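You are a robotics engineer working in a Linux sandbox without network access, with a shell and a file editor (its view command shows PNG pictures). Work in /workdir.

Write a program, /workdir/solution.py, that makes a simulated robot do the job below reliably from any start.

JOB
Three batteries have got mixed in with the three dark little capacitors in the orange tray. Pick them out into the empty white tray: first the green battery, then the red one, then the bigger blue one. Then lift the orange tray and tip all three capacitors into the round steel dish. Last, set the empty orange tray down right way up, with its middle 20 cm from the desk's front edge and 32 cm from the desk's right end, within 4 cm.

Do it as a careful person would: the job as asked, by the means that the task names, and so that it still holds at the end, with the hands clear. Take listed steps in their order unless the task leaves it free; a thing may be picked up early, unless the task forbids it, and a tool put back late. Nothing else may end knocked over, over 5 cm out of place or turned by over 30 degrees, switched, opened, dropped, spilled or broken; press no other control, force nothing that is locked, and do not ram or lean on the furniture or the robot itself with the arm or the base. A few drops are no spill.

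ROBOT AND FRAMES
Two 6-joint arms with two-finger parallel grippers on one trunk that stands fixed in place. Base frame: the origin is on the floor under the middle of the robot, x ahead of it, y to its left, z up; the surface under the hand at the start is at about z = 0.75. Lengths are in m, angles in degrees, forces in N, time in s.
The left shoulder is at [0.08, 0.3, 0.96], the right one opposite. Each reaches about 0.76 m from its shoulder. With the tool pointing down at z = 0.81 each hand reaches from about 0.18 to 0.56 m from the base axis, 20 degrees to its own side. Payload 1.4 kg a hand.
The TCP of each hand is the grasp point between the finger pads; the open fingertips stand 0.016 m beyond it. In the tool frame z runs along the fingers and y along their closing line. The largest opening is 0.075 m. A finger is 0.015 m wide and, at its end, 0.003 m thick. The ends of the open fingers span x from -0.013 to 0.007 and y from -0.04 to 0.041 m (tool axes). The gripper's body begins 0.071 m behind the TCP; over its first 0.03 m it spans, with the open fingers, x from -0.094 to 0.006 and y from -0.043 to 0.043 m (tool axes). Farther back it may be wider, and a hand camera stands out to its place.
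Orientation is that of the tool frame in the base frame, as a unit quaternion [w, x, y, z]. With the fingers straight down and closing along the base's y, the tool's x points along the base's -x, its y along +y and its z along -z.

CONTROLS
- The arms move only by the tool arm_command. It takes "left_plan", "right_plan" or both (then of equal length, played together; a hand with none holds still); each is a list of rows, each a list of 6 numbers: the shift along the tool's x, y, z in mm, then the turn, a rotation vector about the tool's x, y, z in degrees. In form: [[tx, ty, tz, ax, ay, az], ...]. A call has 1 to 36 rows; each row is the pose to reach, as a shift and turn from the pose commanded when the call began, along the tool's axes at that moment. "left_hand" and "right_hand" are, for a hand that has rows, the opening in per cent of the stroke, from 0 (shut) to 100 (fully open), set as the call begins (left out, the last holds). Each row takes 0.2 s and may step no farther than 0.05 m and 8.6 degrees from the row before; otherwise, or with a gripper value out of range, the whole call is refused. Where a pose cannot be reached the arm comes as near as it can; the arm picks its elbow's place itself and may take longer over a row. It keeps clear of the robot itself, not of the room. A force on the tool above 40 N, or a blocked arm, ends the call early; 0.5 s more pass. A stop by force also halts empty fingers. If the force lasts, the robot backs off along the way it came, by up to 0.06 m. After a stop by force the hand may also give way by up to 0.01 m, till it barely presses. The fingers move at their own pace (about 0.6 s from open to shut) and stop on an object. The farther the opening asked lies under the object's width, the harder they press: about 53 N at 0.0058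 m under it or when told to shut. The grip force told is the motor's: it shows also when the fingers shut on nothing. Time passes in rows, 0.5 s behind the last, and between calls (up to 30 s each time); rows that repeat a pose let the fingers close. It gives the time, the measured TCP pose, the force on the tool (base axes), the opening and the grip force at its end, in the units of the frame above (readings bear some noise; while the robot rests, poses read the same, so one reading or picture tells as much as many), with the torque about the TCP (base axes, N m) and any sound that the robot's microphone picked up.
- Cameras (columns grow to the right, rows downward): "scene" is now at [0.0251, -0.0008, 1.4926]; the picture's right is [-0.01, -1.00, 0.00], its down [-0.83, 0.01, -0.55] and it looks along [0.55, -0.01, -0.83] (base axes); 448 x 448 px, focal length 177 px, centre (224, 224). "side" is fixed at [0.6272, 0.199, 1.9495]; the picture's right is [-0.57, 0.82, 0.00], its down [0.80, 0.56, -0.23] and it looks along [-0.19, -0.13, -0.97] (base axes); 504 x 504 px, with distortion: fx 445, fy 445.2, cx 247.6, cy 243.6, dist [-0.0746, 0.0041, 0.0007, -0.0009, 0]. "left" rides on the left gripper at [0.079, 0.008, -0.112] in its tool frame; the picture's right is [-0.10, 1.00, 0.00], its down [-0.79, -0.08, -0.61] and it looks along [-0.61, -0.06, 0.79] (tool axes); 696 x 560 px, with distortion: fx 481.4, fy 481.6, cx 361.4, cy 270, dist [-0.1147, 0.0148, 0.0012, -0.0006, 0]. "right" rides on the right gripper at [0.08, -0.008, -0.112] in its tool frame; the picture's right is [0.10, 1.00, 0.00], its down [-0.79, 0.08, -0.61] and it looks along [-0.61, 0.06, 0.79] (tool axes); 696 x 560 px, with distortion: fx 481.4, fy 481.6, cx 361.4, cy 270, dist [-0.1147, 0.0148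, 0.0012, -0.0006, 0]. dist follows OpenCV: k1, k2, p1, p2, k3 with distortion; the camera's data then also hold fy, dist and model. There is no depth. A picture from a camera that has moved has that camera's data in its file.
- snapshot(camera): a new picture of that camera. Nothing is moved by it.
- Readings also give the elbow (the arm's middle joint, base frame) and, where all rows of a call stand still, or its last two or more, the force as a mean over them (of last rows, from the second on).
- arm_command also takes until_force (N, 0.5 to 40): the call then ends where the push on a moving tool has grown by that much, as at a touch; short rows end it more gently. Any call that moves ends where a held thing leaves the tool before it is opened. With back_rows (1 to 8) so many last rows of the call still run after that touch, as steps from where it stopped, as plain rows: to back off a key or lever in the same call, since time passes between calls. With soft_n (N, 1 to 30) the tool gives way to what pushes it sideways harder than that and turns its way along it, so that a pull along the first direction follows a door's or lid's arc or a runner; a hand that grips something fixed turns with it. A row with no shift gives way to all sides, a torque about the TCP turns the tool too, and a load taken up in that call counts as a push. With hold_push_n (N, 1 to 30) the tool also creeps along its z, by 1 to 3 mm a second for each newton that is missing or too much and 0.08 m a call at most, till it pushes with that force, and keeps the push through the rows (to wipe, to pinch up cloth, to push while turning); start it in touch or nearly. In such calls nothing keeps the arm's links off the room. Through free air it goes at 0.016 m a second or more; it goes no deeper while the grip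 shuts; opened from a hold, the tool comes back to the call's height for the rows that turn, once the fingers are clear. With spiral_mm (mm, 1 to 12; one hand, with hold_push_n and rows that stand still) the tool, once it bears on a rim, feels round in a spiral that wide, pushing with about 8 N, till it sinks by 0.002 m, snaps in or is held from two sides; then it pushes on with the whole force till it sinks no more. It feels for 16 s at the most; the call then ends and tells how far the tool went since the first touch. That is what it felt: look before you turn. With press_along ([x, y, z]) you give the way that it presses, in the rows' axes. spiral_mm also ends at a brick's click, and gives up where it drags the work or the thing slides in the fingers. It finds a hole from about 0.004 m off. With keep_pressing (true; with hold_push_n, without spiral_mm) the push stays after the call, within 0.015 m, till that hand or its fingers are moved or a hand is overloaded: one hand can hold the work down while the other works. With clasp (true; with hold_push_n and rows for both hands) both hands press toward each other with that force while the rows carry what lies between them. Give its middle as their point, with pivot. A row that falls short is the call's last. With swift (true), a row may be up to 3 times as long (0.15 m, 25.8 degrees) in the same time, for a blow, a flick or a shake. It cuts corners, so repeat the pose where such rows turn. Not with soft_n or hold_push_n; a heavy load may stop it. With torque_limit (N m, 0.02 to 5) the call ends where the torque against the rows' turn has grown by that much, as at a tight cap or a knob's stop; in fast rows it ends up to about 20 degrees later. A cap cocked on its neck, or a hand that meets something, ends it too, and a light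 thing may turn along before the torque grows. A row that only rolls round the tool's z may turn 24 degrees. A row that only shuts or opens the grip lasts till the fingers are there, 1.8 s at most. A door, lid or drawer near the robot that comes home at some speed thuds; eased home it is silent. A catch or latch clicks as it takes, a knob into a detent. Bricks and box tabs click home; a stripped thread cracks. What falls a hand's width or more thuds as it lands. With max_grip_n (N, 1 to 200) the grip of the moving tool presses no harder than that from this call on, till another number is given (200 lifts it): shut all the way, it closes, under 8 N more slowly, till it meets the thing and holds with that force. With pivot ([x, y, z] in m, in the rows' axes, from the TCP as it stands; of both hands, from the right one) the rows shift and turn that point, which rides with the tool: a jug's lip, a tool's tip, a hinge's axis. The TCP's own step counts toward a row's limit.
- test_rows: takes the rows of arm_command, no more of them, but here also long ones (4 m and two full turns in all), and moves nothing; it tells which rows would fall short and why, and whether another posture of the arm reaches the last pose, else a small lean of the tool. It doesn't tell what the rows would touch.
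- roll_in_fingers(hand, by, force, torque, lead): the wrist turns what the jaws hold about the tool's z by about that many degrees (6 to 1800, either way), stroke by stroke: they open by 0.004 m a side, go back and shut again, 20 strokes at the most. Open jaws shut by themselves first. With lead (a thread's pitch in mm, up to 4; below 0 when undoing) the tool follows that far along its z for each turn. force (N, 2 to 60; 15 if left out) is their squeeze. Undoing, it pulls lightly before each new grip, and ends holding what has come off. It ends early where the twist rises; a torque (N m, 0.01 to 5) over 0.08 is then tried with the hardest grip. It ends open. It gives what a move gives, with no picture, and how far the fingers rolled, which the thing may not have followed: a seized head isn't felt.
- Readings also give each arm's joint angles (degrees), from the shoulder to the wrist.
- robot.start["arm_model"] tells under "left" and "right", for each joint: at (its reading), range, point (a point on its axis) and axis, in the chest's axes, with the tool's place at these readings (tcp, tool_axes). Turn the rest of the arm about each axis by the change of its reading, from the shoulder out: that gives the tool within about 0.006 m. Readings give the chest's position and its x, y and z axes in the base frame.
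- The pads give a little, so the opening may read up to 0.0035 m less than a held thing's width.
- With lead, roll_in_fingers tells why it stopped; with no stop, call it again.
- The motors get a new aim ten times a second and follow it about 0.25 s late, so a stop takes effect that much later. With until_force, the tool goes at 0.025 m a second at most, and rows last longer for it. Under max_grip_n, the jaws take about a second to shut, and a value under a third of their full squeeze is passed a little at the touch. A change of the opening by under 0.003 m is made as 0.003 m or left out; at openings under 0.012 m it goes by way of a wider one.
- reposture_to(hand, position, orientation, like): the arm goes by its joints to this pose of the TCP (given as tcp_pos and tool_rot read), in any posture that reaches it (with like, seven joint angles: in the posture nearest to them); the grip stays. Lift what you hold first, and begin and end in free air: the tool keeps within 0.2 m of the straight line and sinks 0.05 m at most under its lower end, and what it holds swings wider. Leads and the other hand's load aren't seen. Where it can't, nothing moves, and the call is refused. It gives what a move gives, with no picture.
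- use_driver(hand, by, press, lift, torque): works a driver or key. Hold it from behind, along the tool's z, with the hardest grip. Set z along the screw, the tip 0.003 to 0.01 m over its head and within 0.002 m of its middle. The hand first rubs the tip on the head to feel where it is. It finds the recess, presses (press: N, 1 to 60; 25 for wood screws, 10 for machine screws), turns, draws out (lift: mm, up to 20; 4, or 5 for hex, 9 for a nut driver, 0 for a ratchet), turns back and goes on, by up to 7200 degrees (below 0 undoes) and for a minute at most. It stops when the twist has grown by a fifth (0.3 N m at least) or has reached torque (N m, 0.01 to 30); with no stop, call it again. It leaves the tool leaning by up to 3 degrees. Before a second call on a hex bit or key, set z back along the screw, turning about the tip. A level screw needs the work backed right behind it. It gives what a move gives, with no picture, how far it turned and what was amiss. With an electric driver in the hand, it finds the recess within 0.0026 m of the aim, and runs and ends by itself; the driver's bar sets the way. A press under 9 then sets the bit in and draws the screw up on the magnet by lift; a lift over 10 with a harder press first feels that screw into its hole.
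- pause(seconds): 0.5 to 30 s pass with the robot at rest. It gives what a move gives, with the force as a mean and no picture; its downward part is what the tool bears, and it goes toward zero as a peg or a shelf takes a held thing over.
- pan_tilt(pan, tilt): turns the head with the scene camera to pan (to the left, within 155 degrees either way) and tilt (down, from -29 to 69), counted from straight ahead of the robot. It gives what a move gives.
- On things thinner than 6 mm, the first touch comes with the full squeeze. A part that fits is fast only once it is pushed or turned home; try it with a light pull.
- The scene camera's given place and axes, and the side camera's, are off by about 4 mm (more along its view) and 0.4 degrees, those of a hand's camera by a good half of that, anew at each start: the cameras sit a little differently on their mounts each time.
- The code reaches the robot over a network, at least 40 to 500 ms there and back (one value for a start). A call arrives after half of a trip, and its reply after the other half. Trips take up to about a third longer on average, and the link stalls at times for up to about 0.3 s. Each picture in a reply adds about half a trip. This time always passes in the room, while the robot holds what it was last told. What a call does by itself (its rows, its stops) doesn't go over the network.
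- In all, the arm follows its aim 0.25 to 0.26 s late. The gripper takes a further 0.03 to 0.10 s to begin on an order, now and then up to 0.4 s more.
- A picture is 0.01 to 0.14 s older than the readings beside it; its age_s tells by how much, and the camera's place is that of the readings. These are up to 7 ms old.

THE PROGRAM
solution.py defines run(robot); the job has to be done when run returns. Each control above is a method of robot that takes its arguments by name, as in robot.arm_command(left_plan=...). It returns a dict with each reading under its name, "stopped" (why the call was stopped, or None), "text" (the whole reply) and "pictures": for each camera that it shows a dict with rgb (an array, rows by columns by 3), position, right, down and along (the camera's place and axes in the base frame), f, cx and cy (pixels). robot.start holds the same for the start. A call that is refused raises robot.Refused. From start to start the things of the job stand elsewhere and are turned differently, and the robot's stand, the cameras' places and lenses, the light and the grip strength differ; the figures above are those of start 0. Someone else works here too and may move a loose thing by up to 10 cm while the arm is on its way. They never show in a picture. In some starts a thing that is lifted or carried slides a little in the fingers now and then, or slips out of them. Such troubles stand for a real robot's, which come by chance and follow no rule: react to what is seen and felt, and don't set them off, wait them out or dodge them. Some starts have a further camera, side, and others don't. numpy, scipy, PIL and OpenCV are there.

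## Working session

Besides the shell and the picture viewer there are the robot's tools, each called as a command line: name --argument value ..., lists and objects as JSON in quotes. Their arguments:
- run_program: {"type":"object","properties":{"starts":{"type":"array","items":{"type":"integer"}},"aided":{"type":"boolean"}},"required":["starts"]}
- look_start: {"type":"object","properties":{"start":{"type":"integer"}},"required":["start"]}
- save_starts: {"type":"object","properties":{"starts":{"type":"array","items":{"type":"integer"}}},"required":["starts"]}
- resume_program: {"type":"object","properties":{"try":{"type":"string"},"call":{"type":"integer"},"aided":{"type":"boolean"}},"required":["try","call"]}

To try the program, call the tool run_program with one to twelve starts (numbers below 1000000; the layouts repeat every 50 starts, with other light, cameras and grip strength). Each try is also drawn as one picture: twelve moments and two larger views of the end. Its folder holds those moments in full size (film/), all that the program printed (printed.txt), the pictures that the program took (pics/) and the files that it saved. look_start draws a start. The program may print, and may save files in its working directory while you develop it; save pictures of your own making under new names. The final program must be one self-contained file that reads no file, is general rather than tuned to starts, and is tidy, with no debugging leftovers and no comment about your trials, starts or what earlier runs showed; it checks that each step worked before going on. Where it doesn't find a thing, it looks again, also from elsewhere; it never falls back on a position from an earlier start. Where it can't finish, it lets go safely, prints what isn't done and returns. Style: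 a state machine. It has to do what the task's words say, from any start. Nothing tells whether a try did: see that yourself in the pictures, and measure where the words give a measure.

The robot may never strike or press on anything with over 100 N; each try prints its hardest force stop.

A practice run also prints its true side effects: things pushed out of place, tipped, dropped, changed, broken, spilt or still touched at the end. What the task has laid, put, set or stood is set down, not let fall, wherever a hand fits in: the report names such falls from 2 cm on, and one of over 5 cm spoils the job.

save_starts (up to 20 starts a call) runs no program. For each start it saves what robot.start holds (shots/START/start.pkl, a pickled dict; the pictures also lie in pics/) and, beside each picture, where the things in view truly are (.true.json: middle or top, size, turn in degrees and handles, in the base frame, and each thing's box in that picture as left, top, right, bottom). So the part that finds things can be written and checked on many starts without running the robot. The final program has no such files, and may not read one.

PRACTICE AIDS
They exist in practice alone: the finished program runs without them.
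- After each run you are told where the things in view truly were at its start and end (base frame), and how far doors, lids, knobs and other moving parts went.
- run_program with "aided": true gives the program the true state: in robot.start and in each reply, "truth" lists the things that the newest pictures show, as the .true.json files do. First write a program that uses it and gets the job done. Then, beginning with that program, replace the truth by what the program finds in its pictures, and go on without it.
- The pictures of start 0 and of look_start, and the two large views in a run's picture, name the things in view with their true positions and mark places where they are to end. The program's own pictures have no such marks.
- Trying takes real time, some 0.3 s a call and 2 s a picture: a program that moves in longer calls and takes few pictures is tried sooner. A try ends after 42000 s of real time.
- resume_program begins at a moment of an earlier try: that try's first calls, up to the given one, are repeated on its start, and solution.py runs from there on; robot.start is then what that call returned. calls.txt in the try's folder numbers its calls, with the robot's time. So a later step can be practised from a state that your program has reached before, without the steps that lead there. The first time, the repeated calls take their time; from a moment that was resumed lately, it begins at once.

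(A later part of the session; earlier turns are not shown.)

```bash
cd /workdir; cat src/p1* src/p3*; cat build.sh; ls src dev | head -150 | tr '\n' ' '
```

```text
"""Sort three batteries out of the orange tray, tip its capacitors into the steel dish, put the tray away.

The head camera finds the desk and gives rough places. Close up, the known shapes of the trays and of the
dish are fitted to the hand camera's picture, which also tells how far the hand is off its readings.
The left hand moves the batteries and pours; the right hand takes the tray on to its place.
Lengths are in metres, angles in degrees, poses are 4 x 4 matrices.
"""
import copy
import itertools
from dataclasses import dataclass
from functools import partial

import cv2
import numpy as np
from scipy import ndimage
from scipy.optimize import least_squares
from scipy.spatial import cKDTree
from scipy.spatial.transform import Rotation

DESK_Z = 0.75
WORK_DEPTH, WORK_WIDTH = 0.31, 0.60  # loose things are looked for so far from the desk's edge and to either side
GOAL_FROM_FRONT, GOAL_FROM_RIGHT = 0.20, 0.32


class Trouble(Exception):
    """A step cannot be done."""


class Bump(Trouble):
    """An arm has met something on its way."""


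# ---------------------------------------------------------------- geometry

inv = np.linalg.inv
norm = np.linalg.norm


def turn(vector):
    """The rotation matrix of a rotation vector in degrees."""
    return cv2.Rodrigues(np.radians(np.asarray(vector, float)))[0]


def turn_vector(matrix):
    return Rotation.from_matrix(matrix[:3, :3]).as_rotvec(degrees=True)


def pose(position=(0, 0, 0), rotation=None):
    result = np.eye(4)
    result[:3, 3] = position
    if rotation is not None:
        result[:3, :3] = rotation
    return result


def on_desk(x, y, yaw):
    return pose((x, y, DESK_Z), turn((0, 0, yaw)))


def hand_pose(position, yaw, lean):
    """Fingers down and leaning towards yaw; at yaw 0 they close along y and the camera is behind them."""
    return pose(position, turn((0, 0, yaw)) @ turn((0, 180 - lean, 0)))


def shifted(frame, x=0.0, y=0.0, z=0.0):
    return pose((x, y, z)) @ frame


def apply(frame, points):
    return np.asarray(points) @ frame[:3, :3].T + frame[:3, 3]


def yaw_of(frame):
    return bearing(frame[:3, 0])


def bearing(vector):
    return np.degrees(np.arctan2(vector[1], vector[0]))


def heading(yaw):
    return np.array([np.cos(np.radians(yaw)), np.sin(np.radians(yaw)), 0.0])


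def wrap(angle, period=360.0):
    return (angle + period / 2) % period - period / 2


def between(start, end, step, sweep):
    """Poses along the straight way from start to end, no farther apart than step and sweep."""
    shift = end[:3, 3] - start[:3, 3]
    spin = turn_vector(start[:3, :3].T @ end[:3, :3])
    count = max(1, int(np.ceil(max(norm(shift) / step, norm(spin) / sweep))))
    return [pose(start[:3, 3] + shift * part, start[:3, :3] @ turn(spin * part))
            for part in np.arange(1, count + 1) / count]


def same_pose(one, other, shift, angle):
    miss = inv(one) @ other
    return norm(miss[:3, 3]) < shift and norm(turn_vector(miss)) < angle


def along_sides(corners):
    """Points close together along the sides of a polygon."""
    return np.vstack([np.linspace(start, end, int(norm(end - start) / 0.003) + 1, endpoint=False)
                      for start, end in zip(corners, np.roll(corners, -1, 0))])


def rectangle(half_x, half_y):
    return along_sides(np.array([(1, 1, 0), (-1, 1, 0), (-1, -1, 0), (1, -1, 0)]) * (half_x, half_y, 0))


@dataclass(frozen=True)
class Vessel:
    """A tray or dish: a rounded rectangle with a wall. Its frame lies on the desk under its middle."""
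    name: str
    half_x: float
    half_y: float
    height: float
    corner: float
    fading: tuple  # between these heights its outer wall changes from the desk's mirrored colour to its own

    def ring(self, z, inset=0.0):
        angles = np.radians(np.linspace(0, 90, 4 if self.corner < 0.02 else 9))
        points = []
        for quarter, (sx, sy) in enumerate(((1, 1), (-1, 1), (-1, -1), (1, -1))):
            for angle in angles[:-1 if self.corner == self.half_x else None] + quarter * np.pi / 2:
                points.append((sx * (self.half_x - self.corner) + (self.corner - inset) * np.cos(angle),
                               sy * (self.half_y - self.corner) + (self.corner - inset) * np.sin(angle), z))
        return np.array(points)

    def gap(self, points):
        """How far points of its own frame lie outside its wall, seen from above; negative inside."""
        over = np.abs(np.asarray(points)[..., :2]) - (self.half_x - self.corner, self.half_y - self.corner)
        return norm(np.maximum(over, 0), axis=-1) + np.minimum(over.max(-1), 0) - self.corner


ORANGE = Vessel("orange tray", 0.055, 0.080, 0.020, 0.008, (0.001, 0.002))
WHITE = Vessel("white tray", 0.065, 0.075, 0.016, 0.008, (0.004, 0.014))
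DISH = Vessel("steel dish", 0.075, 0.075, 0.042, 0.075, (0.040, 0.041))
TRAY_FLOOR, TRAY_WALL = 0.004, 0.003


@dataclass(frozen=True)
class Part:
    """A small cylinder that lies on its side, and the tray that it is to be put in."""
    name: str
    length: float
    diameter: float
    thinnest: float
    home: Vessel

    @property
    def outline(self):
        return rectangle(self.length / 2 + 0.003, self.diameter / 2)

    def fits(self, opening):
        """Whether shut fingers that stand so far apart can be holding it, and it alone."""
        return self.thinnest - 0.0037 < opening < self.diameter + 0.0004


GREEN = Part("green battery", 0.044, 0.0105, 0.0105, WHITE)
RED = Part("red battery", 0.044, 0.0105, 0.0105, WHITE)
BLUE = Part("blue battery", 0.050, 0.0145, 0.0145, WHITE)
CAPACITOR = Part("spilt capacitor", 0.022, 0.012, 0.007, ORANGE)
BATTERIES = (GREEN, RED, BLUE)


# ---------------------------------------------------------------- finding the small things and the desk

PATCH = np.stack(np.meshgrid(np.arange(-45, 46), np.arange(-45, 46), 0, indexing="ij"), -1)[:, :, 0] / 1000


def part_colour(view, part):
    if part is GREEN:
        mask = (view.red < -0.3) & (view.blue < 0.25)
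    elif part is RED:
        mask = (view.red > 0.45) & (view.red + view.blue > 0.68) & (abs(view.blue - 0.1) < 0.3)
    elif part is BLUE:
        mask = (view.blue > 0.55) & (view.red < 0.1)
    else:
        around = cv2.morphologyEx(view.light, cv2.MORPH_CLOSE, np.ones((61, 61), np.uint8))
        return opened(~view.wood | (view.light < 0.42 * around), 2)
    return opened(mask & (view.light > 0.05), 1)


def bare_floor(view, vessel):
    """Where the picture has the colour of a vessel's floor, or of the desk and the trays on it."""
    if vessel is None:
        return view.wood | view.colour_of(ORANGE) | view.colour_of(WHITE)
    return view.red - view.blue > 0.1 if vessel is ORANGE else view.colour_of(vessel)


def match_cylinder(evidence, part):
    """The level pose in a patch, with x along the part, at which the part covers the most evidence."""
    def match(yaw):
        along, across, _ = np.moveaxis(PATCH[15:-15, 15:-15] @ turn((0, 0, yaw)), -1, 0)
        shape = np.maximum(1 - (across / (0.65 * part.diameter)) ** 2, 0)
        shape *= np.clip((part.length / 2 - abs(along)) * 1000, 0, 1)
        scores = cv2.filter2D(evidence, -1, shape / shape.sum(), borderType=cv2.BORDER_CONSTANT)
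        return scores.max(), yaw, scores.argmax()

    rough = max(match(yaw) for yaw in range(0, 180, 10))[1]
    _, yaw, cell = max(match(yaw) for yaw in range(rough - 6, rough + 7))
    return pose(PATCH.reshape(-1, 3)[cell], turn((0, 0, yaw)))


def find_part(view, part, drift, room, astray):
    """The level frame under the lying part, with x along it, or None. If astray, it may also lie on the desk."""
    own = part_colour(view, part) & view.free
    own = cv2.morphologyEx(own.astype(np.uint8), cv2.MORPH_CLOSE, disc(5)) > 0
    others = np.any([part_colour(view, other) for other in BATTERIES], axis=0)
    found = []
    for blob in blobs(grown(own, 4), 250):
        place = view.on_plane(pixels_of(blob), drift, DESK_Z + 0.008).mean(0)
        holder, floor = room.holder_of(place), room.floor_at(place)
        in_tray = holder in (ORANGE, WHITE) and part is not CAPACITOR
        if not in_tray and not (astray and room.is_bare(place, 0.0) and norm(place - view.camera[:3, 3]) < 0.4):
            continue
        place[2] = floor + 0.7 * part.diameter
        pixels = view.project(apply(drift, PATCH + place))
        coloured = view.sample(own & blob, pixels)
        bare = view.sample(bare_floor(view, holder) | others, pixels)
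        frame = match_cylinder(np.where(coloured, 1.0, (0.4 - bare) * view.sample(view.free, pixels)), part)
        along, across, _ = np.moveaxis(abs(apply(inv(frame), PATCH)), -1, 0)
        inside = (along < part.length / 2) & (across < part.diameter / 2)
        around = (along > part.length / 2 + 0.008) | (across > part.diameter / 2 + 0.005)
        near = (along < part.length / 2 + 0.016) & (across < part.diameter / 2 + 0.013)
        score = (coloured[inside].sum() - 2 * coloured[around].sum()) / inside.sum()
        if score > 0.3 and (in_tray or bare[around & near].mean() > 0.82):
            rank = -norm((place - view.tool[:3, 3])[:2]) if part is CAPACITOR else in_tray + score
            found.append((rank, shifted(frame, *place[:2], floor)))
    return max(found, key=lambda entry: entry[0])[1] if found else None


def shows_in_hand(view, part, hold):
    """Whether the part's colour shows where the fingers should be holding it."""
    body = np.vstack([part.outline + (0, 0, z) for z in (0, part.diameter)])
    place = view.region(apply(view.tool @ inv(hold), body))
    dbg("   in hand", part_colour(view, part)[place].mean().round(2))  #D
    return part_colour(view, part)[place].mean() > 0.015


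def tray_contents(view, sighting):
    """Points on whatever lies in the orange tray."""
    opening = view.region(apply(sighting.frame, ORANGE.ring(ORANGE.height, 0.002)))
    things = opened(opening & view.free & (~bare_floor(view, ORANGE) | part_colour(view, RED)), 1)
    if not things.any():
        return np.empty((0, 3))
    return apply(sighting.level, view.on_plane(pixels_of(things), sighting.frame, TRAY_FLOOR + 0.007))


MAP_X, MAP_Y, MAP_CELL = 0.1, -0.9, 0.004
MAP_POINTS = np.stack(np.meshgrid(MAP_X + MAP_CELL * np.arange(280), MAP_Y + MAP_CELL * np.arange(450), DESK_Z,
                                  indexing="ij"), -1)[:, :, 0]


def from_above(view, image):
    """An image of the view, spread out over the map of the desk's plane."""
    pixels = view.project(MAP_POINTS).astype(np.float32)
    return cv2.remap(image.astype(np.float32), pixels[..., 0], pixels[..., 1], cv2.INTER_LINEAR)


def straightest_line(along, across, slopes):
    """The slope and offset of the line that most of the points lie on, and how many do."""
    def support(slope):
        offsets = across - slope * along
        close = abs(offsets[:, None] - offsets) < 0.005
        best = close[close.sum(1).argmax()]
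        return best.sum(), -offsets[best].std(), slope, offsets[best].mean()
    count, _, slope, offset = max(support(slope) for slope in slopes)
    return slope, offset, count


def find_desk(view):
    """The frame at the desk's front right corner: x goes inward, y along the front edge. Or None."""
    bright = (from_above(view, view.light) > 0.6) & (from_above(view, view.wood | view.glare) > 0.5)
    tops = blobs(opened(bright, 1), 10000)
    if not tops:
        return None
    top = tops[0]
    columns = np.flatnonzero(top.sum(0) > 20)[15:200]
    front = MAP_X + MAP_CELL * (top[:, columns].argmax(0) - 0.5)
    slope, offset, on_front = straightest_line(MAP_Y + MAP_CELL * columns, front, np.arange(-0.4, 0.4, 0.005))
    frame = on_desk(offset, 0, -np.degrees(np.arctan(slope)))
    rows = np.flatnonzero(top.sum(1) > 20)[5:130]
    ends = apply(inv(frame), MAP_POINTS[rows, top[rows].argmax(1)])
    ends = ends[ends[:, 1] < np.percentile(ends[:, 1], 10) + 0.015]
    if on_front < 50 or len(ends) < 30:
        return None
    return frame @ pose((0, np.median(ends[:, 1]) - MAP_CELL / 2, 0))


def distance_to_tower(view, desk):
    """A map of the distance to the big dark box at the back of the desk, less a margin for the camera's errors."""
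    depth, along, _ = np.moveaxis(apply(inv(desk), MAP_POINTS), -1, 0)
    light = np.where((depth > 0.2) & (depth < 0.5) & (along > 0.1) & (along < 1.2), from_above(view, view.light), 1)
    whole, darkest = (blobs(opened(light < limit, 12), 1) for limit in (0.38, 0.28))
    if not whole:
        return np.ones(depth.shape)
    face = (darkest or whole)[0]
    front = np.median(np.where(face, depth, 1).min(0)[face.any(0)])
    return beside_and_over(along[whole[0]].min() - 0.009 - along, front - 0.012 - depth) - 0.018


def beside_and_over(beside, over):
    """The distance from a box, given the distances from two of its faces; negative inside."""
    return np.hypot(np.maximum(beside, 0), np.maximum(over, 0)) + np.minimum(np.maximum(beside, over), 0)


class Room:
    """What is known of the desk and of what stands on it."""
    CLUTTER_HEIGHT, CLUTTER_MARGIN = 0.03, 0.015
    TRUNK_FRONT = 0.08

    def __init__(self, view, desk):
        self.desk = desk
        self.places = {}     # the best known frame of each vessel that stands on the desk
        self.from_head = {}  # its frame as the head camera last saw it
        self.update(view)
        behind = apply(inv(desk), MAP_POINTS)[..., 0] > 0.24
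        taken = behind & (from_above(view, view.wood & (view.light > 0.45) | view.glare) < 0.5)
        taken &= from_above(view, grown(self.covered(view), 3)) < 0.5
        self.to_clutter = ndimage.distance_transform_edt(~opened(taken, 1)) * MAP_CELL - self.CLUTTER_MARGIN
        self.to_tower = distance_to_tower(view, desk)

    def note(self, view, vessel, last=None):
        """Notes where the head camera sees a vessel. Tells whether it does."""
        view.free &= view.region(apply(self.desk, list(itertools.product((0.006, 0.5), (0, 1.3), (0,)))))
        sighting = find_vessel(view, vessel, last)
        if sighting is None or self.depth(sighting.level[:3, 3]) > WORK_DEPTH + 0.05 * (vessel in self.from_head):
            return False
        self.from_head[vessel] = sighting.level
        if vessel not in self.places or norm((sighting.level - self.places[vessel])[:2, 3]) > 0.025:
            self.places[vessel] = sighting.level
        return True

    def update(self, view):
        """Tells whether the head camera sees all the vessels."""
        return all([self.note(view, vessel) for vessel in (ORANGE, WHITE, DISH)])

    def covered(self, view):
        """The part of a head camera's picture that the vessels cover."""
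        mask = np.zeros_like(view.free)
        for vessel, frame in self.from_head.items():
            mask |= view.region(apply(frame, np.vstack([vessel.ring(0), vessel.ring(vessel.height)])))
        return mask

    def desk_in_dish(self, view):
        """The share of the dish's known place in which the head camera sees bare desk."""
        inside = view.region(apply(self.places[DISH], DISH.ring(DISH.height, 0.012)))
        desk = view.wood & (view.light > 0.5) & (view.blue < 0.1) & (view.red < 0.1)
        dbg("   dish wood", opened(desk, 1)[inside].mean().round(3))  #D
        return opened(desk, 1)[inside].mean()

    def specks(self, view):
        """The places of small dark things that the head camera sees on the open desk, the largest first."""
        around = cv2.morphologyEx(view.light, cv2.MORPH_CLOSE, disc(3))
        mask = (around > 0.6) & (view.light < 0.8 * around) & ~grown(self.covered(view), 2)
        places = [view.on_plane(pixels_of(blob), np.eye(4), DESK_Z).mean(0) for blob in blobs(mask, 1)]
        return [place for place in places if self.is_bare(place, 0.012) and self.depth(place) > 0.01
                and abs(place[1]) < WORK_WIDTH - 0.1]

    @property
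    def goal(self):
        return self.desk @ pose((GOAL_FROM_FRONT, GOAL_FROM_RIGHT, 0))

    def without(self, vessel):
        room = copy.copy(self)
        room.places = {other: frame for other, frame in self.places.items() if other is not vessel}
        return room

    def sparing(self, frame):
        """The room with a patch of the desk round a frame kept free."""
        room = copy.copy(self)
        room.places = {**self.places, Vessel("patch", 0.03, 0.03, 0.012, 0.03, ()): frame}
        return room

    def depth(self, place):
        """How far a place is from the desk's front edge; infinite if it is off the desk's working part."""
        depth, along, _ = apply(inv(self.desk), place)
        return depth if depth > 0 and 0.1 < along < 1.25 else np.inf

    def holder_of(self, place):
        """The vessel that a place lies in, or None."""
        for vessel, frame in self.places.items():
            if vessel.gap(apply(inv(frame), (place[0], place[1], DESK_Z))) < 0:
                return vessel
        return None

    def is_bare(self, place, margin):
        """Whether a place is on the desk's working part, clear of what is known to stand there."""
        clearance = self.clearance(np.array([(*place[:2], DESK_Z)]), desk=False)[0]
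        return self.depth(place) < WORK_DEPTH and abs(place[1]) < WORK_WIDTH and clearance > margin

    def walls(self):
        """Points along the vessels' walls; the dish's high wall needs a wider berth."""
        return np.vstack([apply(frame, along_sides(vessel.ring(0, inset))) for vessel, frame in self.places.items()
                          for inset in ((-0.008,) if vessel is DISH else (0, TRAY_WALL))])

    def floor_at(self, place):
        return DESK_Z + (TRAY_FLOOR if self.holder_of(place) else 0.0)

    def clearance(self, points, ignore=(), desk=True):
        """The distance of points from the desk and the things on it."""
        height = points[..., 2] - DESK_Z
        cells = np.moveaxis((points[..., :2] - (MAP_X, MAP_Y)) / MAP_CELL, -1, 0)
        to_tower, to_clutter = (ndimage.map_coordinates(distances, cells, order=0, mode="nearest")
                                for distances in (self.to_tower, self.to_clutter))
        gaps = [points[..., 0] - self.TRUNK_FRONT, to_tower, beside_and_over(to_clutter, height - self.CLUTTER_HEIGHT)]
        if desk:
            gaps.append(beside_and_over(-apply(inv(self.desk), points)[..., 0], height))
        for vessel, frame in self.places.items():
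            if vessel not in ignore:
                local = apply(inv(frame), points)
                gaps.append(beside_and_over(vessel.gap(local), local[..., 2] - vessel.height))
        return np.min(gaps, axis=0)
#!/bin/bash
# ./build.sh clean | debug [extra files]
cd /workdir
mode=$1; shift
if [ "$mode" = clean ]; then cat src/p*.py | grep -v '#D$' > solution.py
else cat src/p*.py dev/debug.py "$@" > solution.py; fi
python3 -c "import ast;ast.parse(open('solution.py').read())" && wc -l solution.py
dev: a.txt b.txt base.py cam.py check.py debug.py dishset.pkl dishset.py e1.py e2.py e3.py e4.py e5.py e6.py e7.py e8.py e9.py ed.py faults.py fing.py kin.py lib.py m1.png m2.png m3.png mkexp.py mont.py pL.txt pR.txt pour_0.pkl pour_25.pkl pours.py pours2.py py rep.sh rp.py shapefit.py sol_032.py summ.py t113.py t134.py t_balls.py t_cal.py t_dish.py t_err.py t_false.py t_goal.py t_head.py t_head2.py t_head3.py t_held.py t_lean.py t_lean2.py t_long.py t_moved.py t_new.py t_new2.py t_part.py t_plan.py t_pour.py t_pour2.py t_route.py t_scene.py t_slant.py t_slant2.py t_stray.py t_tall.py t_tall2.py t_tips.py t_tower.py thead.py tones.pkl tones.py tones2.py tones3.py tones4.py toy.py toy1.out toy1.py toy2.py toy3.py tv.py x_bulk.py x_pour.py z111.py zarr.py  src: p1_geometry.py p2_vision.py p3_things.py p4_kin.py p5_plan.py p6_arm.py p7_job.py 
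```

```bash
cd /workdir; cat dev/debug.py; cat src/p4*; grep -n -A22 "POUR$" runs/037_start6/dbg.txt | cut -c1-220
```

```text
import pickle, time
np.set_printoptions(precision=1, suppress=True, linewidth=200)
DBG = []
CALLS = []
def dbg(*a):
    DBG.append(' '.join(str(x) for x in a))
def dbg_move(arm, n):
    r, t = arm.reply, arm.tool
    dbg(f"  #{len(CALLS)} {arm.side[0]} n{n} t{r['clock']} aim{arm.aim[:3,3]*1e3} lag{(t[:3,3]-arm.aim[:3,3])*1e3} {turn_vector(t[:3,:3]@arm.aim[:3,:3].T)} w{arm.opening*1e3:.1f} F{np.array(r[arm.side+'_wrist_force'])} m{arm.linkage.margin(arm.aim):.0f}", r['stopped'] or '')
class Recorder:
    def __init__(s, robot):
        s.r = robot; s.start = robot.start; s.Refused = robot.Refused; s.truth = robot.start.get('truth')
    def __getattr__(s, name):
        def call(**kw):
            reply = getattr(s.r, name)(**kw)
            CALLS.append((name, kw, reply))
            if reply.get('truth'): s.truth = reply['truth']
            if name == 'snapshot': dbg(f"  #{len(CALLS)} snap", kw['camera'])
            return reply
        return call
def dbg_truth(robot, *names):
    for t in robot.truth or []:
        if t['name'] in names: dbg('    TRUE', t['name'], np.array(t['centre'])*1e3, t['yaw'], t['tilt'])
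def dbg_sight(job, vessel, g):
    name={ORANGE:'capacitor tray',WHITE:'battery tray',DISH:'steel parts dish'}[vessel]
    t=[(np.array(t['centre'])*1e3,t['yaw'],t['tilt']) for t in job.robot.truth or [] if t['name']==name]
    dbg("   sight", vessel.name, g and f"{g.level[:2,3]*1e3} yaw {yaw_of(g.level):.1f} {'' if is_level(g.level) else f'LEAN {g.level[:3,2]*100} z{g.level[2,3]*1e3:.0f} '}s{g.score:.2f} d{g.doubt*1e3:.1f} e{g.errors*(1,1,1e3)}", 'TRUE', *(t[0] if t else ()))
def dbg_parts(job, seen):
    t=[f"{np.array(t['centre'])*1e3}{t['yaw']:.0f}" for t in job.robot.truth or [] if t['name'] in ('small battery','aa battery')]
    dbg("   parts", *[f"{p.name[0]}{job.lying[p][:2,3]*1e3}{yaw_of(job.lying[p]):.0f}" for p in seen], 'TRUE', *t)
def dbg_pour(job):
    if job.robot.truth:
        job.robot.snapshot(camera='scene'); T=job.robot.truth
        tr=[t for t in T if t['name']=='capacitor tray']; d=[t for t in T if t['name']=='steel parts dish']
        if d: job.true_dish=d[0]
        if not tr or not hasattr(job,'true_dish'): return
        plan=job.arm.aim@inv(job.hold); c=apply(plan,(0,0,.01)); F=turn((0,0,bearing(plan[:3,2]))); D=np.array((*job.true_dish['centre'][:2],.75))
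        e=((tr[0]['centre']-D)-(c-job.room.places[DISH][:3,3]))@F
        dbg("   POURERR",job.arm.side[0],e*1e3,'tilt',tr[0]['tilt'],round(np.degrees(np.arccos(plan[2,2]))),'gap',round(tr[0]['foot_top_z'][0]*1e3-792),'dish',D[:2]*1e3,'lag',((job.arm.tool-job.arm.aim)[:3,3]@F)*1e3,'err',job.arm.errors*(1,1,1e3),
            'caps',*[np.r_[((np.array(t['centre'])-D)@F)*1e3].round() for t in T if t['name']=='capacitor'])
def dbg_half(job):
    if not job.robot.truth: return
    dbg_pour(job)
    move=job.arm.move
    def split(*tools,**k):
        del job.arm.move
        n=1+int(np.argmin([abs((t@inv(job.hold))[2,2]-.17) for t in tools]))
        move(*tools[:n],**k); dbg_pour(job); move(*tools[n:],**k)
    job.arm.move=split
def dbg_save(robot):
    open('dbg.txt', 'w').write('\n'.join(DBG) + '\n')
    pickle.dump((robot.start, CALLS), open('log.pkl', 'wb'))
_run = run
def run(robot):
    robot = Recorder(robot)
    try:
        (globals().get('experiment') or _run)(robot)
    finally:
        dbg_save(robot)


# ---------------------------------------------------------------- the arms

HAND_BALLS = np.array(  # x, y, z and radius in the tool frame: the camera and the gripper's body
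    [(0.082, 0, -0.115, 0.022), (0.04, 0, -0.125, 0.012)]
    + [(x, y, -0.081, 0.010) for x in (-0.086, -0.044, -0.002) for y in (-0.04, 0, 0.04)]
    + [(-0.044, 0, -0.12, 0.045), (-0.044, 0, -0.17, 0.04)])
WRIST_BALLS = np.array([(-0.06, 0, 0, 0.038), (0, 0, -0.07, 0.045)])  # the motors, in the frame of the wrist link
TIP_BALLS = np.array([(0, y, z, r) for y in (-0.018, 0.018) for z, r in ((0.008, 0.008), (-0.03, 0.02))]
                     + [(-0.04, y, -0.045, 0.015) for y in (-0.012, 0.012)])


class Linkage:
    """An arm's kinematics. Its joints: swing, shoulder, elbow, wrist pitch, wrist yaw, roll."""

    def __init__(self, start, side):
        model = start["arm_model"][side]
        points = np.array(model["point"]) @ np.array(start["chest axes"]) + start["chest position"]
        tcp = np.array(model["tcp"]) @ np.array(start["chest axes"]) + start["chest position"]
        tool = np.array(model["tool_axes"]) @ np.array(start["chest axes"])
        self.foot = np.array((*points[0, :2], points[1, 2]))
        self.shoulder_offset = norm(points[1] - self.foot)
        self.upper, self.fore = norm(points[3] - points[1]), norm(points[4] - points[3])
        cross = points[6] + tool[2] * ((points[5] - points[6]) @ tool[2])
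        self.wrist = norm(cross - points[4])
        self.cross = tool @ (cross - tcp)
        bend = np.arccos((points[3] - points[1]) @ (points[4] - points[3]) / self.upper / self.fore)
        self.elbow_zero = model["at"][3] - np.degrees(bend)
        ranges = np.array(model["range"], float)
        self.limits = np.array([(-100, 100), ranges[1], (self.elbow_zero + 15, ranges[3, 1]), ranges[4],
                                ranges[5] - ranges[5].mean(), ranges[6]])

    def wrist_link(self, tools):
        """The swing and the pitch (radians) of the wrist link for tool poses, and its frames where the axes cross."""
        cross, z = tools[..., :3, 3] + tools[..., :3, :3] @ self.cross, tools[..., :3, 2]
        swing = np.arctan2(cross[..., 1] - self.foot[1], cross[..., 0] - self.foot[0])
        pitch = np.arctan2(-z[..., 0] * np.cos(swing) - z[..., 1] * np.sin(swing), -z[..., 2]) + np.pi
        sideways = np.stack([-np.sin(swing), np.cos(swing), 0 * swing], -1)
        along = np.stack([np.sin(pitch) * np.cos(swing), np.sin(pitch) * np.sin(swing), np.cos(pitch)], -1)
        return swing, pitch, np.stack([np.cross(sideways, along), sideways, along, cross], -1)

    def joints(self, tools):
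        """The joint angles for tool poses; out of reach, the elbow's falls under its limit."""
        swing, pitch, links = self.wrist_link(tools)
        unrolled, sideways, cross = links[..., 0], links[..., 1], links[..., 3] - self.foot
        x, z = tools[..., :3, 0], tools[..., :3, 2]
        roll = np.arctan2((x * np.cross(z, unrolled)).sum(-1), (x * unrolled).sum(-1))
        out = norm(cross[..., :2], axis=-1) - self.shoulder_offset - self.wrist * np.sin(pitch)
        up = cross[..., 2] - self.wrist * np.cos(pitch)
        cosine = (out ** 2 + up ** 2 - self.upper ** 2 - self.fore ** 2) / (2 * self.upper * self.fore)
        bend = np.arccos(np.clip(cosine, -1, 1)) - np.maximum(cosine - 1, 0)
        shoulder = np.arctan2(out, up) - np.arctan2(self.fore * np.sin(bend), self.upper + self.fore * np.cos(bend))
        yaw = np.arcsin(np.clip((z * sideways).sum(-1), -1, 1))
        angles = np.degrees(np.stack([swing, shoulder, bend, pitch - shoulder - bend, yaw, roll], -1))
        return angles + (0, 0, self.elbow_zero, -self.elbow_zero, 0, 0)

    def tool(self, joints):
        swing, shoulder, elbow, pitch, yaw, roll = joints
        frame = pose(self.foot, turn((0, 0, swing))) @ pose((self.shoulder_offset, 0, 0))
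        for angle, length in ((shoulder, self.upper), (elbow - self.elbow_zero, self.fore),
                              (pitch + self.elbow_zero, self.wrist)):
            frame = frame @ pose(rotation=turn((0, angle, 0))) @ pose((0, 0, length))
        return frame @ pose(rotation=turn((-yaw, 0, 0)) @ turn((0, 0, roll))) @ pose(-self.cross)

    def margin(self, tools):
        """How many degrees the tightest joint has left."""
        joints = self.joints(tools)
        return np.minimum(joints - self.limits[:, 0], self.limits[:, 1] - joints).min(-1)

    def clearance(self, room, tools, balls=HAND_BALLS):
        """The room that is left round the wrist and round balls that ride with the tool."""
        return np.minimum(room_for(room, tools, balls), room_for(room, self.wrist_link(tools)[2], WRIST_BALLS))

    def raised(self, tool, height):
        """A higher pose, drawn toward the shoulder where the arm cannot go straight up."""
        inward = -heading(bearing(tool[:3, 3] - self.foot))
        ends = np.array([shifted(tool, *inward[:2] * height * part, height) for part in (0, 0.25, 0.5, 1)])
        return ends[np.minimum(self.margin(ends), 3).argmax()]


def balls_at(frames, balls):
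    return np.swapaxes(frames[..., :3, :3] @ balls[:, :3].T + frames[..., :3, 3:], -1, -2)


def room_for(room, frames, balls, **options):
    """The clearance of the balls in each of the frames."""
    return (room.clearance(balls_at(frames, balls), **options) - balls[:, 3]).min(-1)


def ease(linkage, room, tools):
    """How comfortable tool poses are: 1 is ample for both joints and clearance, under 0 is impossible."""
    return np.minimum(linkage.margin(tools) / 12, linkage.clearance(room, tools) / 0.02)


def grip_pose(point, yaw, lean):
    """The hand with its fingertips standing on a point."""
    tool = hand_pose((0, 0, 0), yaw, lean)
    lowest = apply(tool, ((0.006, 0, 0.016), (-0.010, 0, 0.016)))[:, 2].min()
    middle = apply(tool, (-0.002, 0, 0.012))
    return shifted(tool, point[0] - middle[0], point[1] - middle[1], point[2] - lowest)


DETOURS = np.array(list(itertools.product(np.arange(0, 0.19, 0.015), np.arange(0, 0.13, 0.02))))  # up, inward


def cheapest_chain(first, links):
    """The cost and the columns of the cheapest way through rows; a link gives the costs [to, from] of a row."""
    total, steps = first, []
    for link in links:
        options = total + link
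        steps.append(options.argmin(1))
        total = options.min(1)
    columns = [total.argmin()]
    for step in reversed(steps):
        columns.insert(0, step[columns[0]])
    return total.min(), columns


def plan_route(linkage, room, start, end, balls, wanted):
    """A way between tool poses that bulges up and toward the shoulder to keep the wanted clearance, or None."""
    straight = [start] + between(start, end, 0.015, 5)
    by_joints = [linkage.tool(angles) for angles in np.linspace(*linkage.joints(np.array([start, end])), len(straight))]
    jump = 1e9 * (abs(DETOURS[:, None] - DETOURS).max(-1) > 0.021)
    ends_only = 1e9 * DETOURS.any(1)
    best = (1e3, None)
    for line in (straight, by_joints):
        line = np.array([start] * 10 + line[1:-1] + [end] * 10)
        inward = linkage.foot[:2] - line[:, :2, 3]
        tools = np.repeat(line[:, None], len(DETOURS), 1)
        tools[..., :2, 3] += (inward / norm(inward, axis=1, keepdims=True))[:, None] * DETOURS[:, 1:]
        tools[..., 2, 3] += DETOURS[:, 0]
        clear, margin = linkage.clearance(room, tools, balls), linkage.margin(tools)
        barred = (clear < min(0.006, clear[[0, -1], 0].min() - 0.003)) | (margin < min(2, margin[[0, -1], 0].min() - 1))
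        toll = 1 + 60 * np.maximum(1 - clear / wanted, 0) ** 2 + 15 * np.maximum(1 - margin / 12, 0) ** 2 + 1e6 * barred
        links = []
        for row in range(1, len(line)):
            swing = norm(turn_vector(line[row - 1, :3, :3].T @ line[row, :3, :3])) * 0.002
            length = np.hypot(norm(tools[row, :, None, :3, 3] - tools[row - 1, :, :3, 3], axis=-1), swing)
            links.append(length * (toll[row][:, None] + toll[row - 1]) / 2 + jump)
        links[-1] += ends_only[:, None]
        cost, columns = cheapest_chain(ends_only, links)
        if cost < 0.8 * best[0]:
            best = (cost, tools[np.arange(len(line)), columns])
    return best[1]


def paced(poses, step, sweep):
    """Poses along a chain of poses, evenly spaced by step or sweep at the most, without its first."""
    fine = [poses[0]]
    for tool in poses[1:]:
        fine += between(fine[-1], tool, step / 5, sweep / 5)
    gone = np.cumsum([max(norm((after - before)[:3, 3]) / step, norm(turn_vector(inv(before) @ after)) / sweep)
                      for before, after in zip(fine, fine[1:])])
    marks = np.linspace(0, gone[-1], int(np.ceil(gone[-1])) + 1)[1:-1]
    return [fine[1 + abs(gone - mark).argmin()] for mark in marks] + [poses[-1]]
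143:POUR
144-  #89 snap scene
145-   dish wood 0.0
146-   pour 0.33 7
147-  #90 l n32 t148.7 aim[707.1 -79.9 962.2] lag[-0.3  3.4  0.3] [0.3 1.2 0.7] w2.2 F[ 0.3 -0.2  1.3] m12 
148-  #91 snap scene
149-   dish wood 0.0
150-  #92 snap scene
151-   POURERR l [-3.6  0.3 -6.3] tilt 69 70 gap 7 dish [647. -95.] lag [-0.1 -3.5  0.3] err [-1.6  1.2  1.5] caps [-25. -36.  68.] [-27. -17.  69.] [-28.  22.  76.]
152-  #93 l n7 t152.0 aim[680.6 -83.4 962.4] lag[ -2.2   0.2 -27.5] [ 1.6  3.  -0.2] w2.2 F[ 7.3 -4.6 -4. ] m34 
153-  #94 snap scene
154-   POURERR l [  1.6   0.9 -35. ] tilt 77 80 gap -27 dish [647. -95.] lag [  2.1  -0.5 -27.5] err [-1.6  1.2  1.5] caps [-15. -34.  29.] [-18.  -6.  38.] [-17.  21.  43.]
155-  #95 l n21 t157.5 aim[575.1 -97.3 942.9] lag[ 2.4 -0.6 -8.2] [0.8 2.  0.2] w2.2 F[-2.3  1.8  2.8] m2 
156-  #96 l n9 t160.1 aim[575.1 -97.3 942.9] lag[ 5.3  1.8 -7.6] [1.  1.9 0.5] w2.2 F[-2.8  3.5  2.5] m2 
157-  #97 snap scene
158-   POURERR l [-10.1   1.3 -14.3] tilt 117 120 gap -3 dish [647. -95.] lag [-5.5 -1.1 -7.6] err [-1.6  1.2  1.5] caps [  9. -42.  19.] [  1. -14.  18.] [24.  1. 20.]
159-  #98 l n10 t163.4 aim[707.1 -79.9 975.7] lag[-4.7  1.4 -3.2] [0.9 0.6 0.2] w2.2 F[-9.   4.4 -0.9] m10 
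160-SET DOWN
161-   spot False [540.1  78. ] 30
162-  #99 l n25 t175.1 aim[491.7 140.6 809.1] lag[-2.5 -1.2  5.5] [ 0.5  0.3 -0.4] w2.2 F[-1.1  0.2  1.9] m52 
163-  #100 snap left
164-   held 1.0 [-1.  -0.4  1.6] [-0.1 -0.4  0.3]
165-  #101 l n4 t177.3 aim[489.1 138.8 789.6] lag[-3.5  0.5  3.6] [ 0.7  0.6 -0.6] w2.2 F[-0.2 -0.4  1.2] m54 
```

```bash
cd /workdir; cut -c1-220 runs/037_start116/dbg.txt | grep -v "^   m\|^ *move" | sed -n '/TAKE TRAY/,$p' | head -120
```

```text
TAKE TRAY
   grip left 0.8 (array([-9.2, 78.5, 20.1]), array([ 6.4,  0. , -7.7]))
  #69 l n13 t100.5 aim[390.4  -1.1 864.2] lag[-0.1 -0.3  3.4] [-0.5 -0.1 -0.3] w75.1 F[-4.5  5.9 -0.3] m47 
  #70 snap left
   sight steel dish [467.2 -34.3] yaw 91.2 s0.99 d0.8 e[-1.7 -0.2 -3.4] TRUE [466. -28. 771.] -83.0 0
  #71 l n7 t103.3 aim[451.  158.1 859. ] lag[ 0.9  1.8 -3.4] [0.6 0.7 0.1] w75.1 F[ 5.4 -2.1  0. ] m53 
  #72 snap left
   sight orange tray [524.9 148. ] yaw 178.9 s0.99 d1.3 e[-1.6  0.4 -2.2] TRUE [519. 150. 760.] -90.0 0
   span [-62.2 -60.1  47.9  50.3]
   grip left 0.8 (array([-9.2, 78.5, 20.1]), array([ 6.4,  0. , -7.7]))
  #73 l n6 t105.9 aim[517.1 226.7 802.9] lag[ 2.  -2.6  7. ] [-0.3 -0.7 -0.1] w25.8 F[ 0.2 -0.2  1.4] m60 
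  #74 snap left
   sight orange tray [524.8 150.9] yaw -1.3 s0.99 d1.3 e[-0.8  0.  -0.2] TRUE [519. 150. 760.] -90.0 0
  #75 l n4 t107.9 aim[517.4 229.  784.9] lag[ 2.  -0.9  6.7] [-0.  -0.7  0.3] w25.8 F[-1.6  0.   2.4] m59 
  #76 l n6 t109.8 aim[515.3 229.9 758.1] lag[ 7.4 -1.2 14.6] [-0.3 -2.1  0.2] w25.8 F[-2.4 -0.2  4.9] m59 
  #77 l n2 t110.9 aim[515.3 229.9 774.7] lag[ 3.  -0.3 -0.8] [-0.1 -0.9  0.1] w25.8 F[ 2.  -0.8 -2.2] m59 
  #78 l n2 t112.0 aim[515.3 229.9 776.7] lag[ 0.9  0.1 -2.7] [-0.1 -0.3  0.1] w25.8 F[ 1.4 -0.9 -2.1] m59 
  #79 l n2 t113.1 aim[515.3 229.9 778.7] lag[-0.1  0.4 -4.7] [-0.   0.   0.1] w25.8 F[ 1.8 -0.5 -3.3] m59 
  #80 l n2 t114.2 aim[515.3 229.9 780.7] lag[-1.7  0.8 -5.8] [0.  0.4 0. ] w25.8 F[ 0.7 -0.4 -2.2] m59 
  #81 l n4 t115.9 aim[515.3 229.9 780.7] lag[-1.7  0.4 -5.7] [0.1 0.3 0.2] w4.1 F[ 1.2  0.5 -2.5] m59 
  #82 l n4 t117.4 aim[515.3 229.9 780.7] lag[-1.7  0.4 -5.6] [0.1 0.3 0.2] w2.4 F[ 1.4 -0.4 -0.8] m59 
  #83 l n5 t119.1 aim[515.3 229.9 830.7] lag[ -6.6   0.9 -12.4] [0.4 2.  0.1] w2.4 F[-0.4  0.2 -3.4] m62 
  #84 snap left
   held 0.97 [ 2.8 -0.8  2.3] [-0.8 -1.1  0. ]
POUR
  #85 snap scene
   dish wood 0.0
   pour 0.8 9
  #86 l n25 t123.0 aim[368.4 -34.5 874. ] lag[ 92.5 169.5   6.2] [ 14.8 -27.2 -36.8] w0.0 F[1.6 0.2 0.8] m18 stopped in row 10 (left hand): the held thing left the tool; the commanded pose is now the measured one
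TROUBLE Trouble('the left arm was stopped in row 10 (left hand): the held thing left the tool; the commanded pose is now the measured one') 
RECOVER
  #87 l n4 t124.8 aim[460.9 135.  880.2] lag[0.1 0.3 0. ] [-0.   0.   0.1] w11.9 F[0.2 0.  0.5] m52 
  #88 l n5 t126.5 aim[460.9 135.  930.2] lag[-0.8  0.3 -8.6] [0.4 0.9 0.1] w11.9 F[ 0.8  1.2 -2.4] m41 
SURVEY
  #89 l n12 t129.7 aim[220.  460.  939.8] lag[ 0.7 -1.  -0.6] [ 0.2 -0.3  0.2] w11.9 F[-2.1 -1.7 -1.1] m22 
  #90 snap scene
room [ 544.5 -230.9] [array([504.9, 349.3]), array([467.2, -34.3]), array([502.6, 115.7])] specks []
CHECK FALLEN
  #91 l n15 t134.4 aim[449.8 126.3 872.3] lag[-0.5 -0.1  0.3] [-0.4 -0.3  0.6] w75.1 F[-5.4  3.1 -0.9] m33 
  #92 snap left
   held 1.0 [-11.6  -9.   20.4] [-14.8   6.8  -6.8]
   sight orange tray [494.5 103.5] yaw 11.4 LEAN [ 4.5 27.6 96. ] z770 s1.00 d0.0 e[-0.8  0.  -0.2] TRUE [492. 110. 784.] -76.0 15
TAKE TRAY
   grip left 1.0 (array([53.5,  6. , 21.1]), array([-0. , -3.4, -9.4]))
  #93 l n2 t136.3 aim[442.  114.8 892.7] lag[-2.4  1.8 -8.1] [0.1 1.2 0.2] w75.1 F[ 0.6 -0.4 -0.9] m30 
  #94 snap left
   held 1.0 [-0.2 -0.7  0.3] [-0.1 -0.1  0.1]
   sight orange tray [494.5 102.8] yaw 11.5 LEAN [ 4.3 27.7 96. ] z771 s1.00 d0.0 e[-0.8  0.  -0.2] TRUE [492. 110. 784.] -76.0 15
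   span [46.7 47.5 75.6 76. ]
   grip left 1.0 (array([53.5,  6. , 21.1]), array([-0. , -3.4, -9.4]))
  #95 l n13 t140.5 aim[546.3 124.9 819. ] lag[ 3.5 -1.8  7.9] [ 0.4 -0.9  0.2] w25.8 F[0.9 0.  2. ] m30 
  #96 snap left
   held 1.0 [-0.  -3.1  0.2] [-0.1 -1.8 -0.1]
   sight orange tray [495.2 100. ] yaw 11.9 LEAN [ 1.2 27.3 96.2] z772 s1.00 d0.0 e[-0.8  0.  -0.2] TRUE [492. 110. 784.] -76.0 15
  #97 l n4 t142.6 aim[546.4 121.8 801.7] lag[-0.2 -0.3 -1.7] [0.3 0.2 0.1] w25.8 F[ 4.4 -0.7 -0.1] m36 
  #98 l n6 t144.5 aim[546.6 122.  776.7] lag[ 4.6 -0.9 11.4] [ 0.1 -1.2  0.2] w25.8 F[ 3.5 -1.7  2.6] m38 
  #99 l n2 t145.6 aim[546.6 122.  790.1] lag[ 2.2 -0.4 -1.8] [ 0.3 -0.8  0.2] w25.5 F[-2.9  0.3  0.1] m37 
  #100 l n2 t146.7 aim[546.6 122.  792.1] lag[ 2.1 -0.3 -2.8] [ 0.3 -0.6  0.2] w25.5 F[-3.5  0.   0. ] m37 
  #101 l n4 t148.4 aim[546.6 122.  792.1] lag[ 2.6 -1.   2.1] [-0.7 -0.8  0.3] w3.4 F[-0.1  0.3 -0.5] m37 
  #102 l n4 t149.9 aim[546.6 122.  792.1] lag[ 2.6 -0.9  2.2] [-0.7 -0.8  0.3] w2.4 F[2.8 0.1 1.2] m37 
  #103 l n5 t151.6 aim[546.6 122.  842.1] lag[ -3.1   1.6 -13.6] [0.2 1.2 0.4] w2.4 F[ 5.  -1.1 -2.6] m32 
  #104 snap left
   held 0.95 [-3.8 -0.8  7.6] [0.1 3.9 0.8]
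SET DOWN
   spot False [476.4 149.5] 75
  #105 l n13 t159.3 aim[478.6 205.1 811.3] lag[ 1.2 -1.7  3.6] [ 0.  -0.1 -0.3] w2.4 F[-0.1 -0.2  2.2] m68 
  #106 snap left
   held 0.96 [ 8.8  0.4 -3.2] [-0.  -1.5 -0.6]
  #107 l n5 t161.4 aim[487.5 201.7 791.7] lag[-0.1 -0.1  2.5] [ 0.3 -0.2  0. ] w2.4 F[-1.4  0.   0.2] m68 
  #108 l n6 t163.3 aim[487.5 201.9 766.7] lag[ 0.3 -1.   6.2] [ 0.4 -0.3  0. ] w2.4 F[ 0.1 -0.2  1.5] m72 
  #109 l n2 t164.4 aim[487.5 201.9 761.7] lag[ 0.3 -1.1 10.7] [ 0.4 -0.3  0. ] w2.4 F[-2.2  0.5  5. ] m73 
  #110 l n2 t165.5 aim[487.5 201.9 774.4] lag[ 0.4 -1.3 -1.1] [ 0.4 -0.3  0. ] w2.4 F[-1.9  0.5 -1.6] m71 
  #111 l n4 t167.2 aim[487.5 201.9 774.4] lag[-0.5 -1.4 -1.3] [ 0.1 -0.1 -0. ] w14.3 F[-1.4  0.2 -0.5] m71 
  #112 l n5 t168.8 aim[487.5 201.9 824.4] lag[-3.  -0.1 -8.1] [ 0.3  1.  -0. ] w14.3 F[ 0.  -0.7 -2.4] m62 
CHECK TRAY
  #113 l n5 t170.7 aim[442.6 158.6 879.8] lag[-0.2  0.   3.2] [-0.4 -0.4 -0.2] w74.8 F[-4.1  1.3 -2.2] m19 
  #114 snap left
   sight orange tray [471.1 146.2] yaw 75.2 s0.98 d2.1 e[-0.9  0.3 -1.4] TRUE [470. 150. 760.] -14.0 0
   contents 423
TAKE TRAY
   grip left 0.8 (array([-5.8, 78.5, 20.1]), array([-6.4,  0. , -7.7]))
  #115 l n7 t173.6 aim[416.5 -16.2 871.1] lag[ 0.3 -1.4  2.1] [-0.4 -0.1 -0.1] w74.8 F[-5.4  5.8 -1.2] m23 
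  #116 snap left
   sight steel dish [464.1 -32.9] yaw 44.6 s0.99 d0.9 e[-1.3  0.3  1.8] TRUE [466. -28. 771.] -83.0 0
  #117 l n7 t176.3 aim[418.2 155.8 874.3] lag[-0.7  1.2 -4.4] [0.7 0.7 0.2] w74.8 F[ 4.5 -2.5 -0.5] m38 
  #118 snap left
   sight orange tray [472.7 147. ] yaw 75.2 s0.99 d1.6 e[-1.2  0.2  0.2] TRUE [470. 150. 760.] -14.0 0
   span [48.  49.1 74.1 74.5]
   grip left 0.8 (array([-5.8, 78.5, 20.1]), array([-6.4,  0. , -7.7]))
  #119 l n17 t181.1 aim[395.4 161.4 805.3] lag[-1.6  0.6  0.6] [ 0.4 -0.1  0.2] w26.5 F[-4.9 -0.7  0.9] m23 
  #120 snap left
   sight orange tray [471.1 148.8] yaw 75.9 s0.96 d4.5 e[-2.  -1.4  1.7] TRUE [470. 150. 760.] -14.0 0
  #121 l n4 t183.1 aim[394.4 161.1 786.8] lag[ 2.7 -1.2  3.8] [ 0.5 -0.8  0.1] w26.5 F[-0.5 -0.7  1.8] m23 
  #122 l n6 t185.0 aim[391.8 162.3 761.8] lag[ 2.1 -2.2  9.9] [-0.2 -0.4  0.1] w26.5 F[-2.6  0.3  5.2] m22 
  #123 l n2 t186.1 aim[391.8 162.3 773.7] lag[ 1.6 -1.7 -1.1] [-0.2 -0.3  0. ] w26.5 F[ 0.3 -0.9 -0.6] m22 
  #124 l n2 t187.2 aim[391.8 162.3 775.7] lag[ 1.3 -2.1 -2.9] [-0.1 -0.2  0. ] w26.5 F[ 1.9  0.7 -2.2] m22 
  #125 l n2 t188.2 aim[391.8 162.3 777.7] lag[-1.3 -1.4 -4.5] [-0.2  0.4  0. ] w26.5 F[ 2.1 -0.6 -2.1] m22 
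  #126 l n2 t189.3 aim[391.8 162.3 779.7] lag[-2.7 -1.2 -5.7] [-0.1  0.8 -0. ] w26.5 F[ 1.4 -0.5 -1.9] m22 
  #127 l n4 t191.0 aim[391.8 162.3 779.7] lag[-2.6 -0.9 -5.3] [-0.   0.7  0.2] w3.1 F[ 1.1 -0.4 -1.8] m22 
  #128 l n4 t192.7 aim[391.8 162.3 779.7] lag[-1.9 -0.9 -4.9] [-0.2  0.6 -0. ] w2.4 F[ 1.5 -0.9 -0.8] m22 
  #129 l n5 t194.4 aim[391.8 162.3 829.7] lag[-6.5 -0.3 -7.8] [0.2 1.6 0. ] w2.4 F[ 0.6 -0.6 -2.6] m22 
  #130 snap left
   held 1.0 [1.  1.5 1.9] [-1.   1.2 -0.4]
POUR
  #131 snap scene
   dish wood 0.0
   pour 0.71 10
  #132 l n17 t199.5 aim[485.4   6.7 865. ] lag[-1.2  0.1 -0.7] [-0.6  0.7  0.5] w2.4 F[-2.7  2.6 -0.7] m8 
  #133 snap scene
   dish wood 0.0
  #134 snap scene
   POURERR l [-2.2 -2.5 -4.3] tilt 44 46 gap 15 dish [466. -28.] lag [ 0.9 -0.8 -0.7] err [-2.  -1.4  1.7] caps [-319. -186.    5.] [-67. -10. 121.]
  #135 l n20 t204.8 aim[467.4  -9.7 855.4] lag[-0.4  2.9 -8. ] [0.4 0.8 0.6] w2.4 F[ 4.5 -6.  -1.2] m19 
  #136 snap scene
   POURERR l [ -4.5  -2.8 -10.4] tilt 79 80 gap -3 dish [466. -28.] lag [-1.1 -2.7 -8. ] err [-2.  -1.4  1.7] caps [-292. -226.    5.] [-23.  58.  53.]
  #137 l n24 t210.6 aim[435.5 -28.1 848.5] lag[-0.4  0.3  1.8] [0.1 1.4 0.2] w2.4 F[-1.1  5.3  3.9] m5 
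  #138 l n8 t212.9 aim[435.5 -28.1 848.5] lag[-0.1 -0.2  1.1] [-0.3  1.   0.6] w2.4 F[0.5 1.4 1.1] m5 
  #139 snap scene
   POURERR l [3.1 6.3 2.2] tilt 123 125 gap 17 dish [466. -28.] lag [0.2 0.1 1.1] err [-2.  -1.4  1.7] caps [-292. -226.    5.] [45. 25. 20.]
  #140 l n15 t216.9 aim[485.4   6.7 878.4] lag[-2.4  1.5  0.1] [0.1 0.1 0.3] w2.4 F[-6.8  4.9 -2.2] m4 
```

```bash
cd /workdir; cut -c1-200 runs/037_start116/dbg.txt | grep -v "^  #.* [lr] n" | sed -n '/#139/,$p' | head -80; ls runs/037_start116 runs/037_start116/pics | tr '\n' ' '
```

```text
  #139 snap scene
   POURERR l [3.1 6.3 2.2] tilt 123 125 gap 17 dish [466. -28.] lag [0.2 0.1 1.1] err [-2.  -1.4  1.7] caps [-292. -226.    5.] [45. 25. 20.]
SET DOWN
   spot False [476.3 129.5] 90
  #142 snap left
   held 1.0 [ 0.2 -0.9  1.9] [ 0.6 -4.6 -0.4]
   miss [-0.1  0.1 -0.4]
CHECK TRAY
  #149 snap left
   sight orange tray [474.4 133.3] yaw 90.1 s0.99 d3.0 e[-1.7 -0.4 -2.5] TRUE [477. 137. 760.] 1.0 0
   contents 0
SEARCH
  #151 snap left
   sight steel dish [463.8 -33.5] yaw 83.5 s0.99 d1.3 e[-1.5  0.1  1.3] TRUE [466. -28. 771.] -82.0 0
   parts TRUE [507. 381. 759.]1 [496. 348. 759.]1 [491. 315. 761.]1
SURVEY
  #153 snap scene
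room [ 544.5 -230.9] [array([504.9, 349.3]), array([463.8, -33.5]), array([474.4, 133.3])] specks []
TAKE TRAY
   grip right 0.99 (array([-6. , 78.5, 21.1]), array([ 3.4,  0. , -9.4]))
  #155 snap right
   sight orange tray [482.  130.1] yaw 88.6 s0.99 d1.5 e[-1.5  1.2 -3.6] TRUE [477. 137. 760.] 1.0 0
   span 0
   grip right 1.0 (array([-31. ,  78.5,  21.1]), array([ 3.4,  0. , -9.4]))
  #157 snap right
   sight orange tray [479.5 126.5] yaw 88.1 s1.00 d0.9 e[-2.3  1.7 -3.1] TRUE [477. 137. 760.] 1.0 0
   miss [0.5 0.7 1.2]
  #171 snap right
   held 1.0 [-2.5  0.8  0.4] [0.2 0.8 0.1]
SET DOWN
   spot True [ 544.5 -230.9] 0
  #173 snap right
   held 1.0 [-1.2 -1.7  1.7] [-0.9  1.3 -0.2]
   miss [-0.4 -0.8  3.4]
CHECK TRAY
  #180 snap right
   sight orange tray [ 548.7 -234.3] yaw -0.9 s1.00 d1.6 e[-1.1  3.3 -1.3] TRUE [ 545. -231.  760.] -89.0 0
   contents 0
SEARCH
SURVEY
  #182 snap scene
room [ 544.5 -230.9] [array([504.9, 349.3]), array([463.8, -33.5]), array([ 548.7, -234.3])] specks []
SURVEY
  #183 snap scene
room [ 544.5 -230.9] [array([504.9, 349.3]), array([463.8, -33.5]), array([ 548.7, -234.3])] specks []
runs/037_start116: calls.txt dbg.txt film film.png log.pkl pics printed.txt solution.py  runs/037_start116/pics: 000_left.json 000_left.png 000_right.json 000_right.png 000_scene.json 000_scene.png 000_side.json 000_side.png 004_scene.json 004_scene.png 007_left.json 007_left.png 009_left.json 009_left.png 021_left.json 021_left.png 024_left.json 024_left.png 031_left.json 031_left.png 034_left.json 034_left.png 036_left.json 036_left.png 047_left.json 047_left.png 049_left.json 049_left.png 057_left.json 057_left.png 059_left.json 059_left.png 062_left.json 062_left.png 074_left.json 074_left.png 076_left.json 076_left.png 084_left.json 084_left.png 086_left.json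 086_left.png 089_left.json 089_left.png 091_left.json 091_left.png 103_left.json 103_left.png 104_scene.json 104_scene.png 110_scene.json 110_scene.png 112_left.json 112_left.png 114_left.json 114_left.png 117_left.json 117_left.png 126_left.json 126_left.png 129_left.json 129_left.png 138_left.json 138_left.png 140_left.json 140_left.png 142_left.json 142_left.png 145_left.json 145_left.png 156_left.json 156_left.png 157_scene.json 157_scene.png 159_scene.json 159_scene.png 160_scene.json 160_scene.png 162_scene.json 162_scene.png 165_scene.json 165_scene.png 169_left.json 169_left.png 176_left.json 176_left.png 179_left.json 179_left.png 181_scene.json 181_scene.png 183_right.json 183_right.png 185_right.json 185_right.png 201_right.json 201_right.png 203_right.json 203_right.png 211_right.json 211_right.png 213_scene.json 213_scene.png 214_scene.json 214_scene.png 
```

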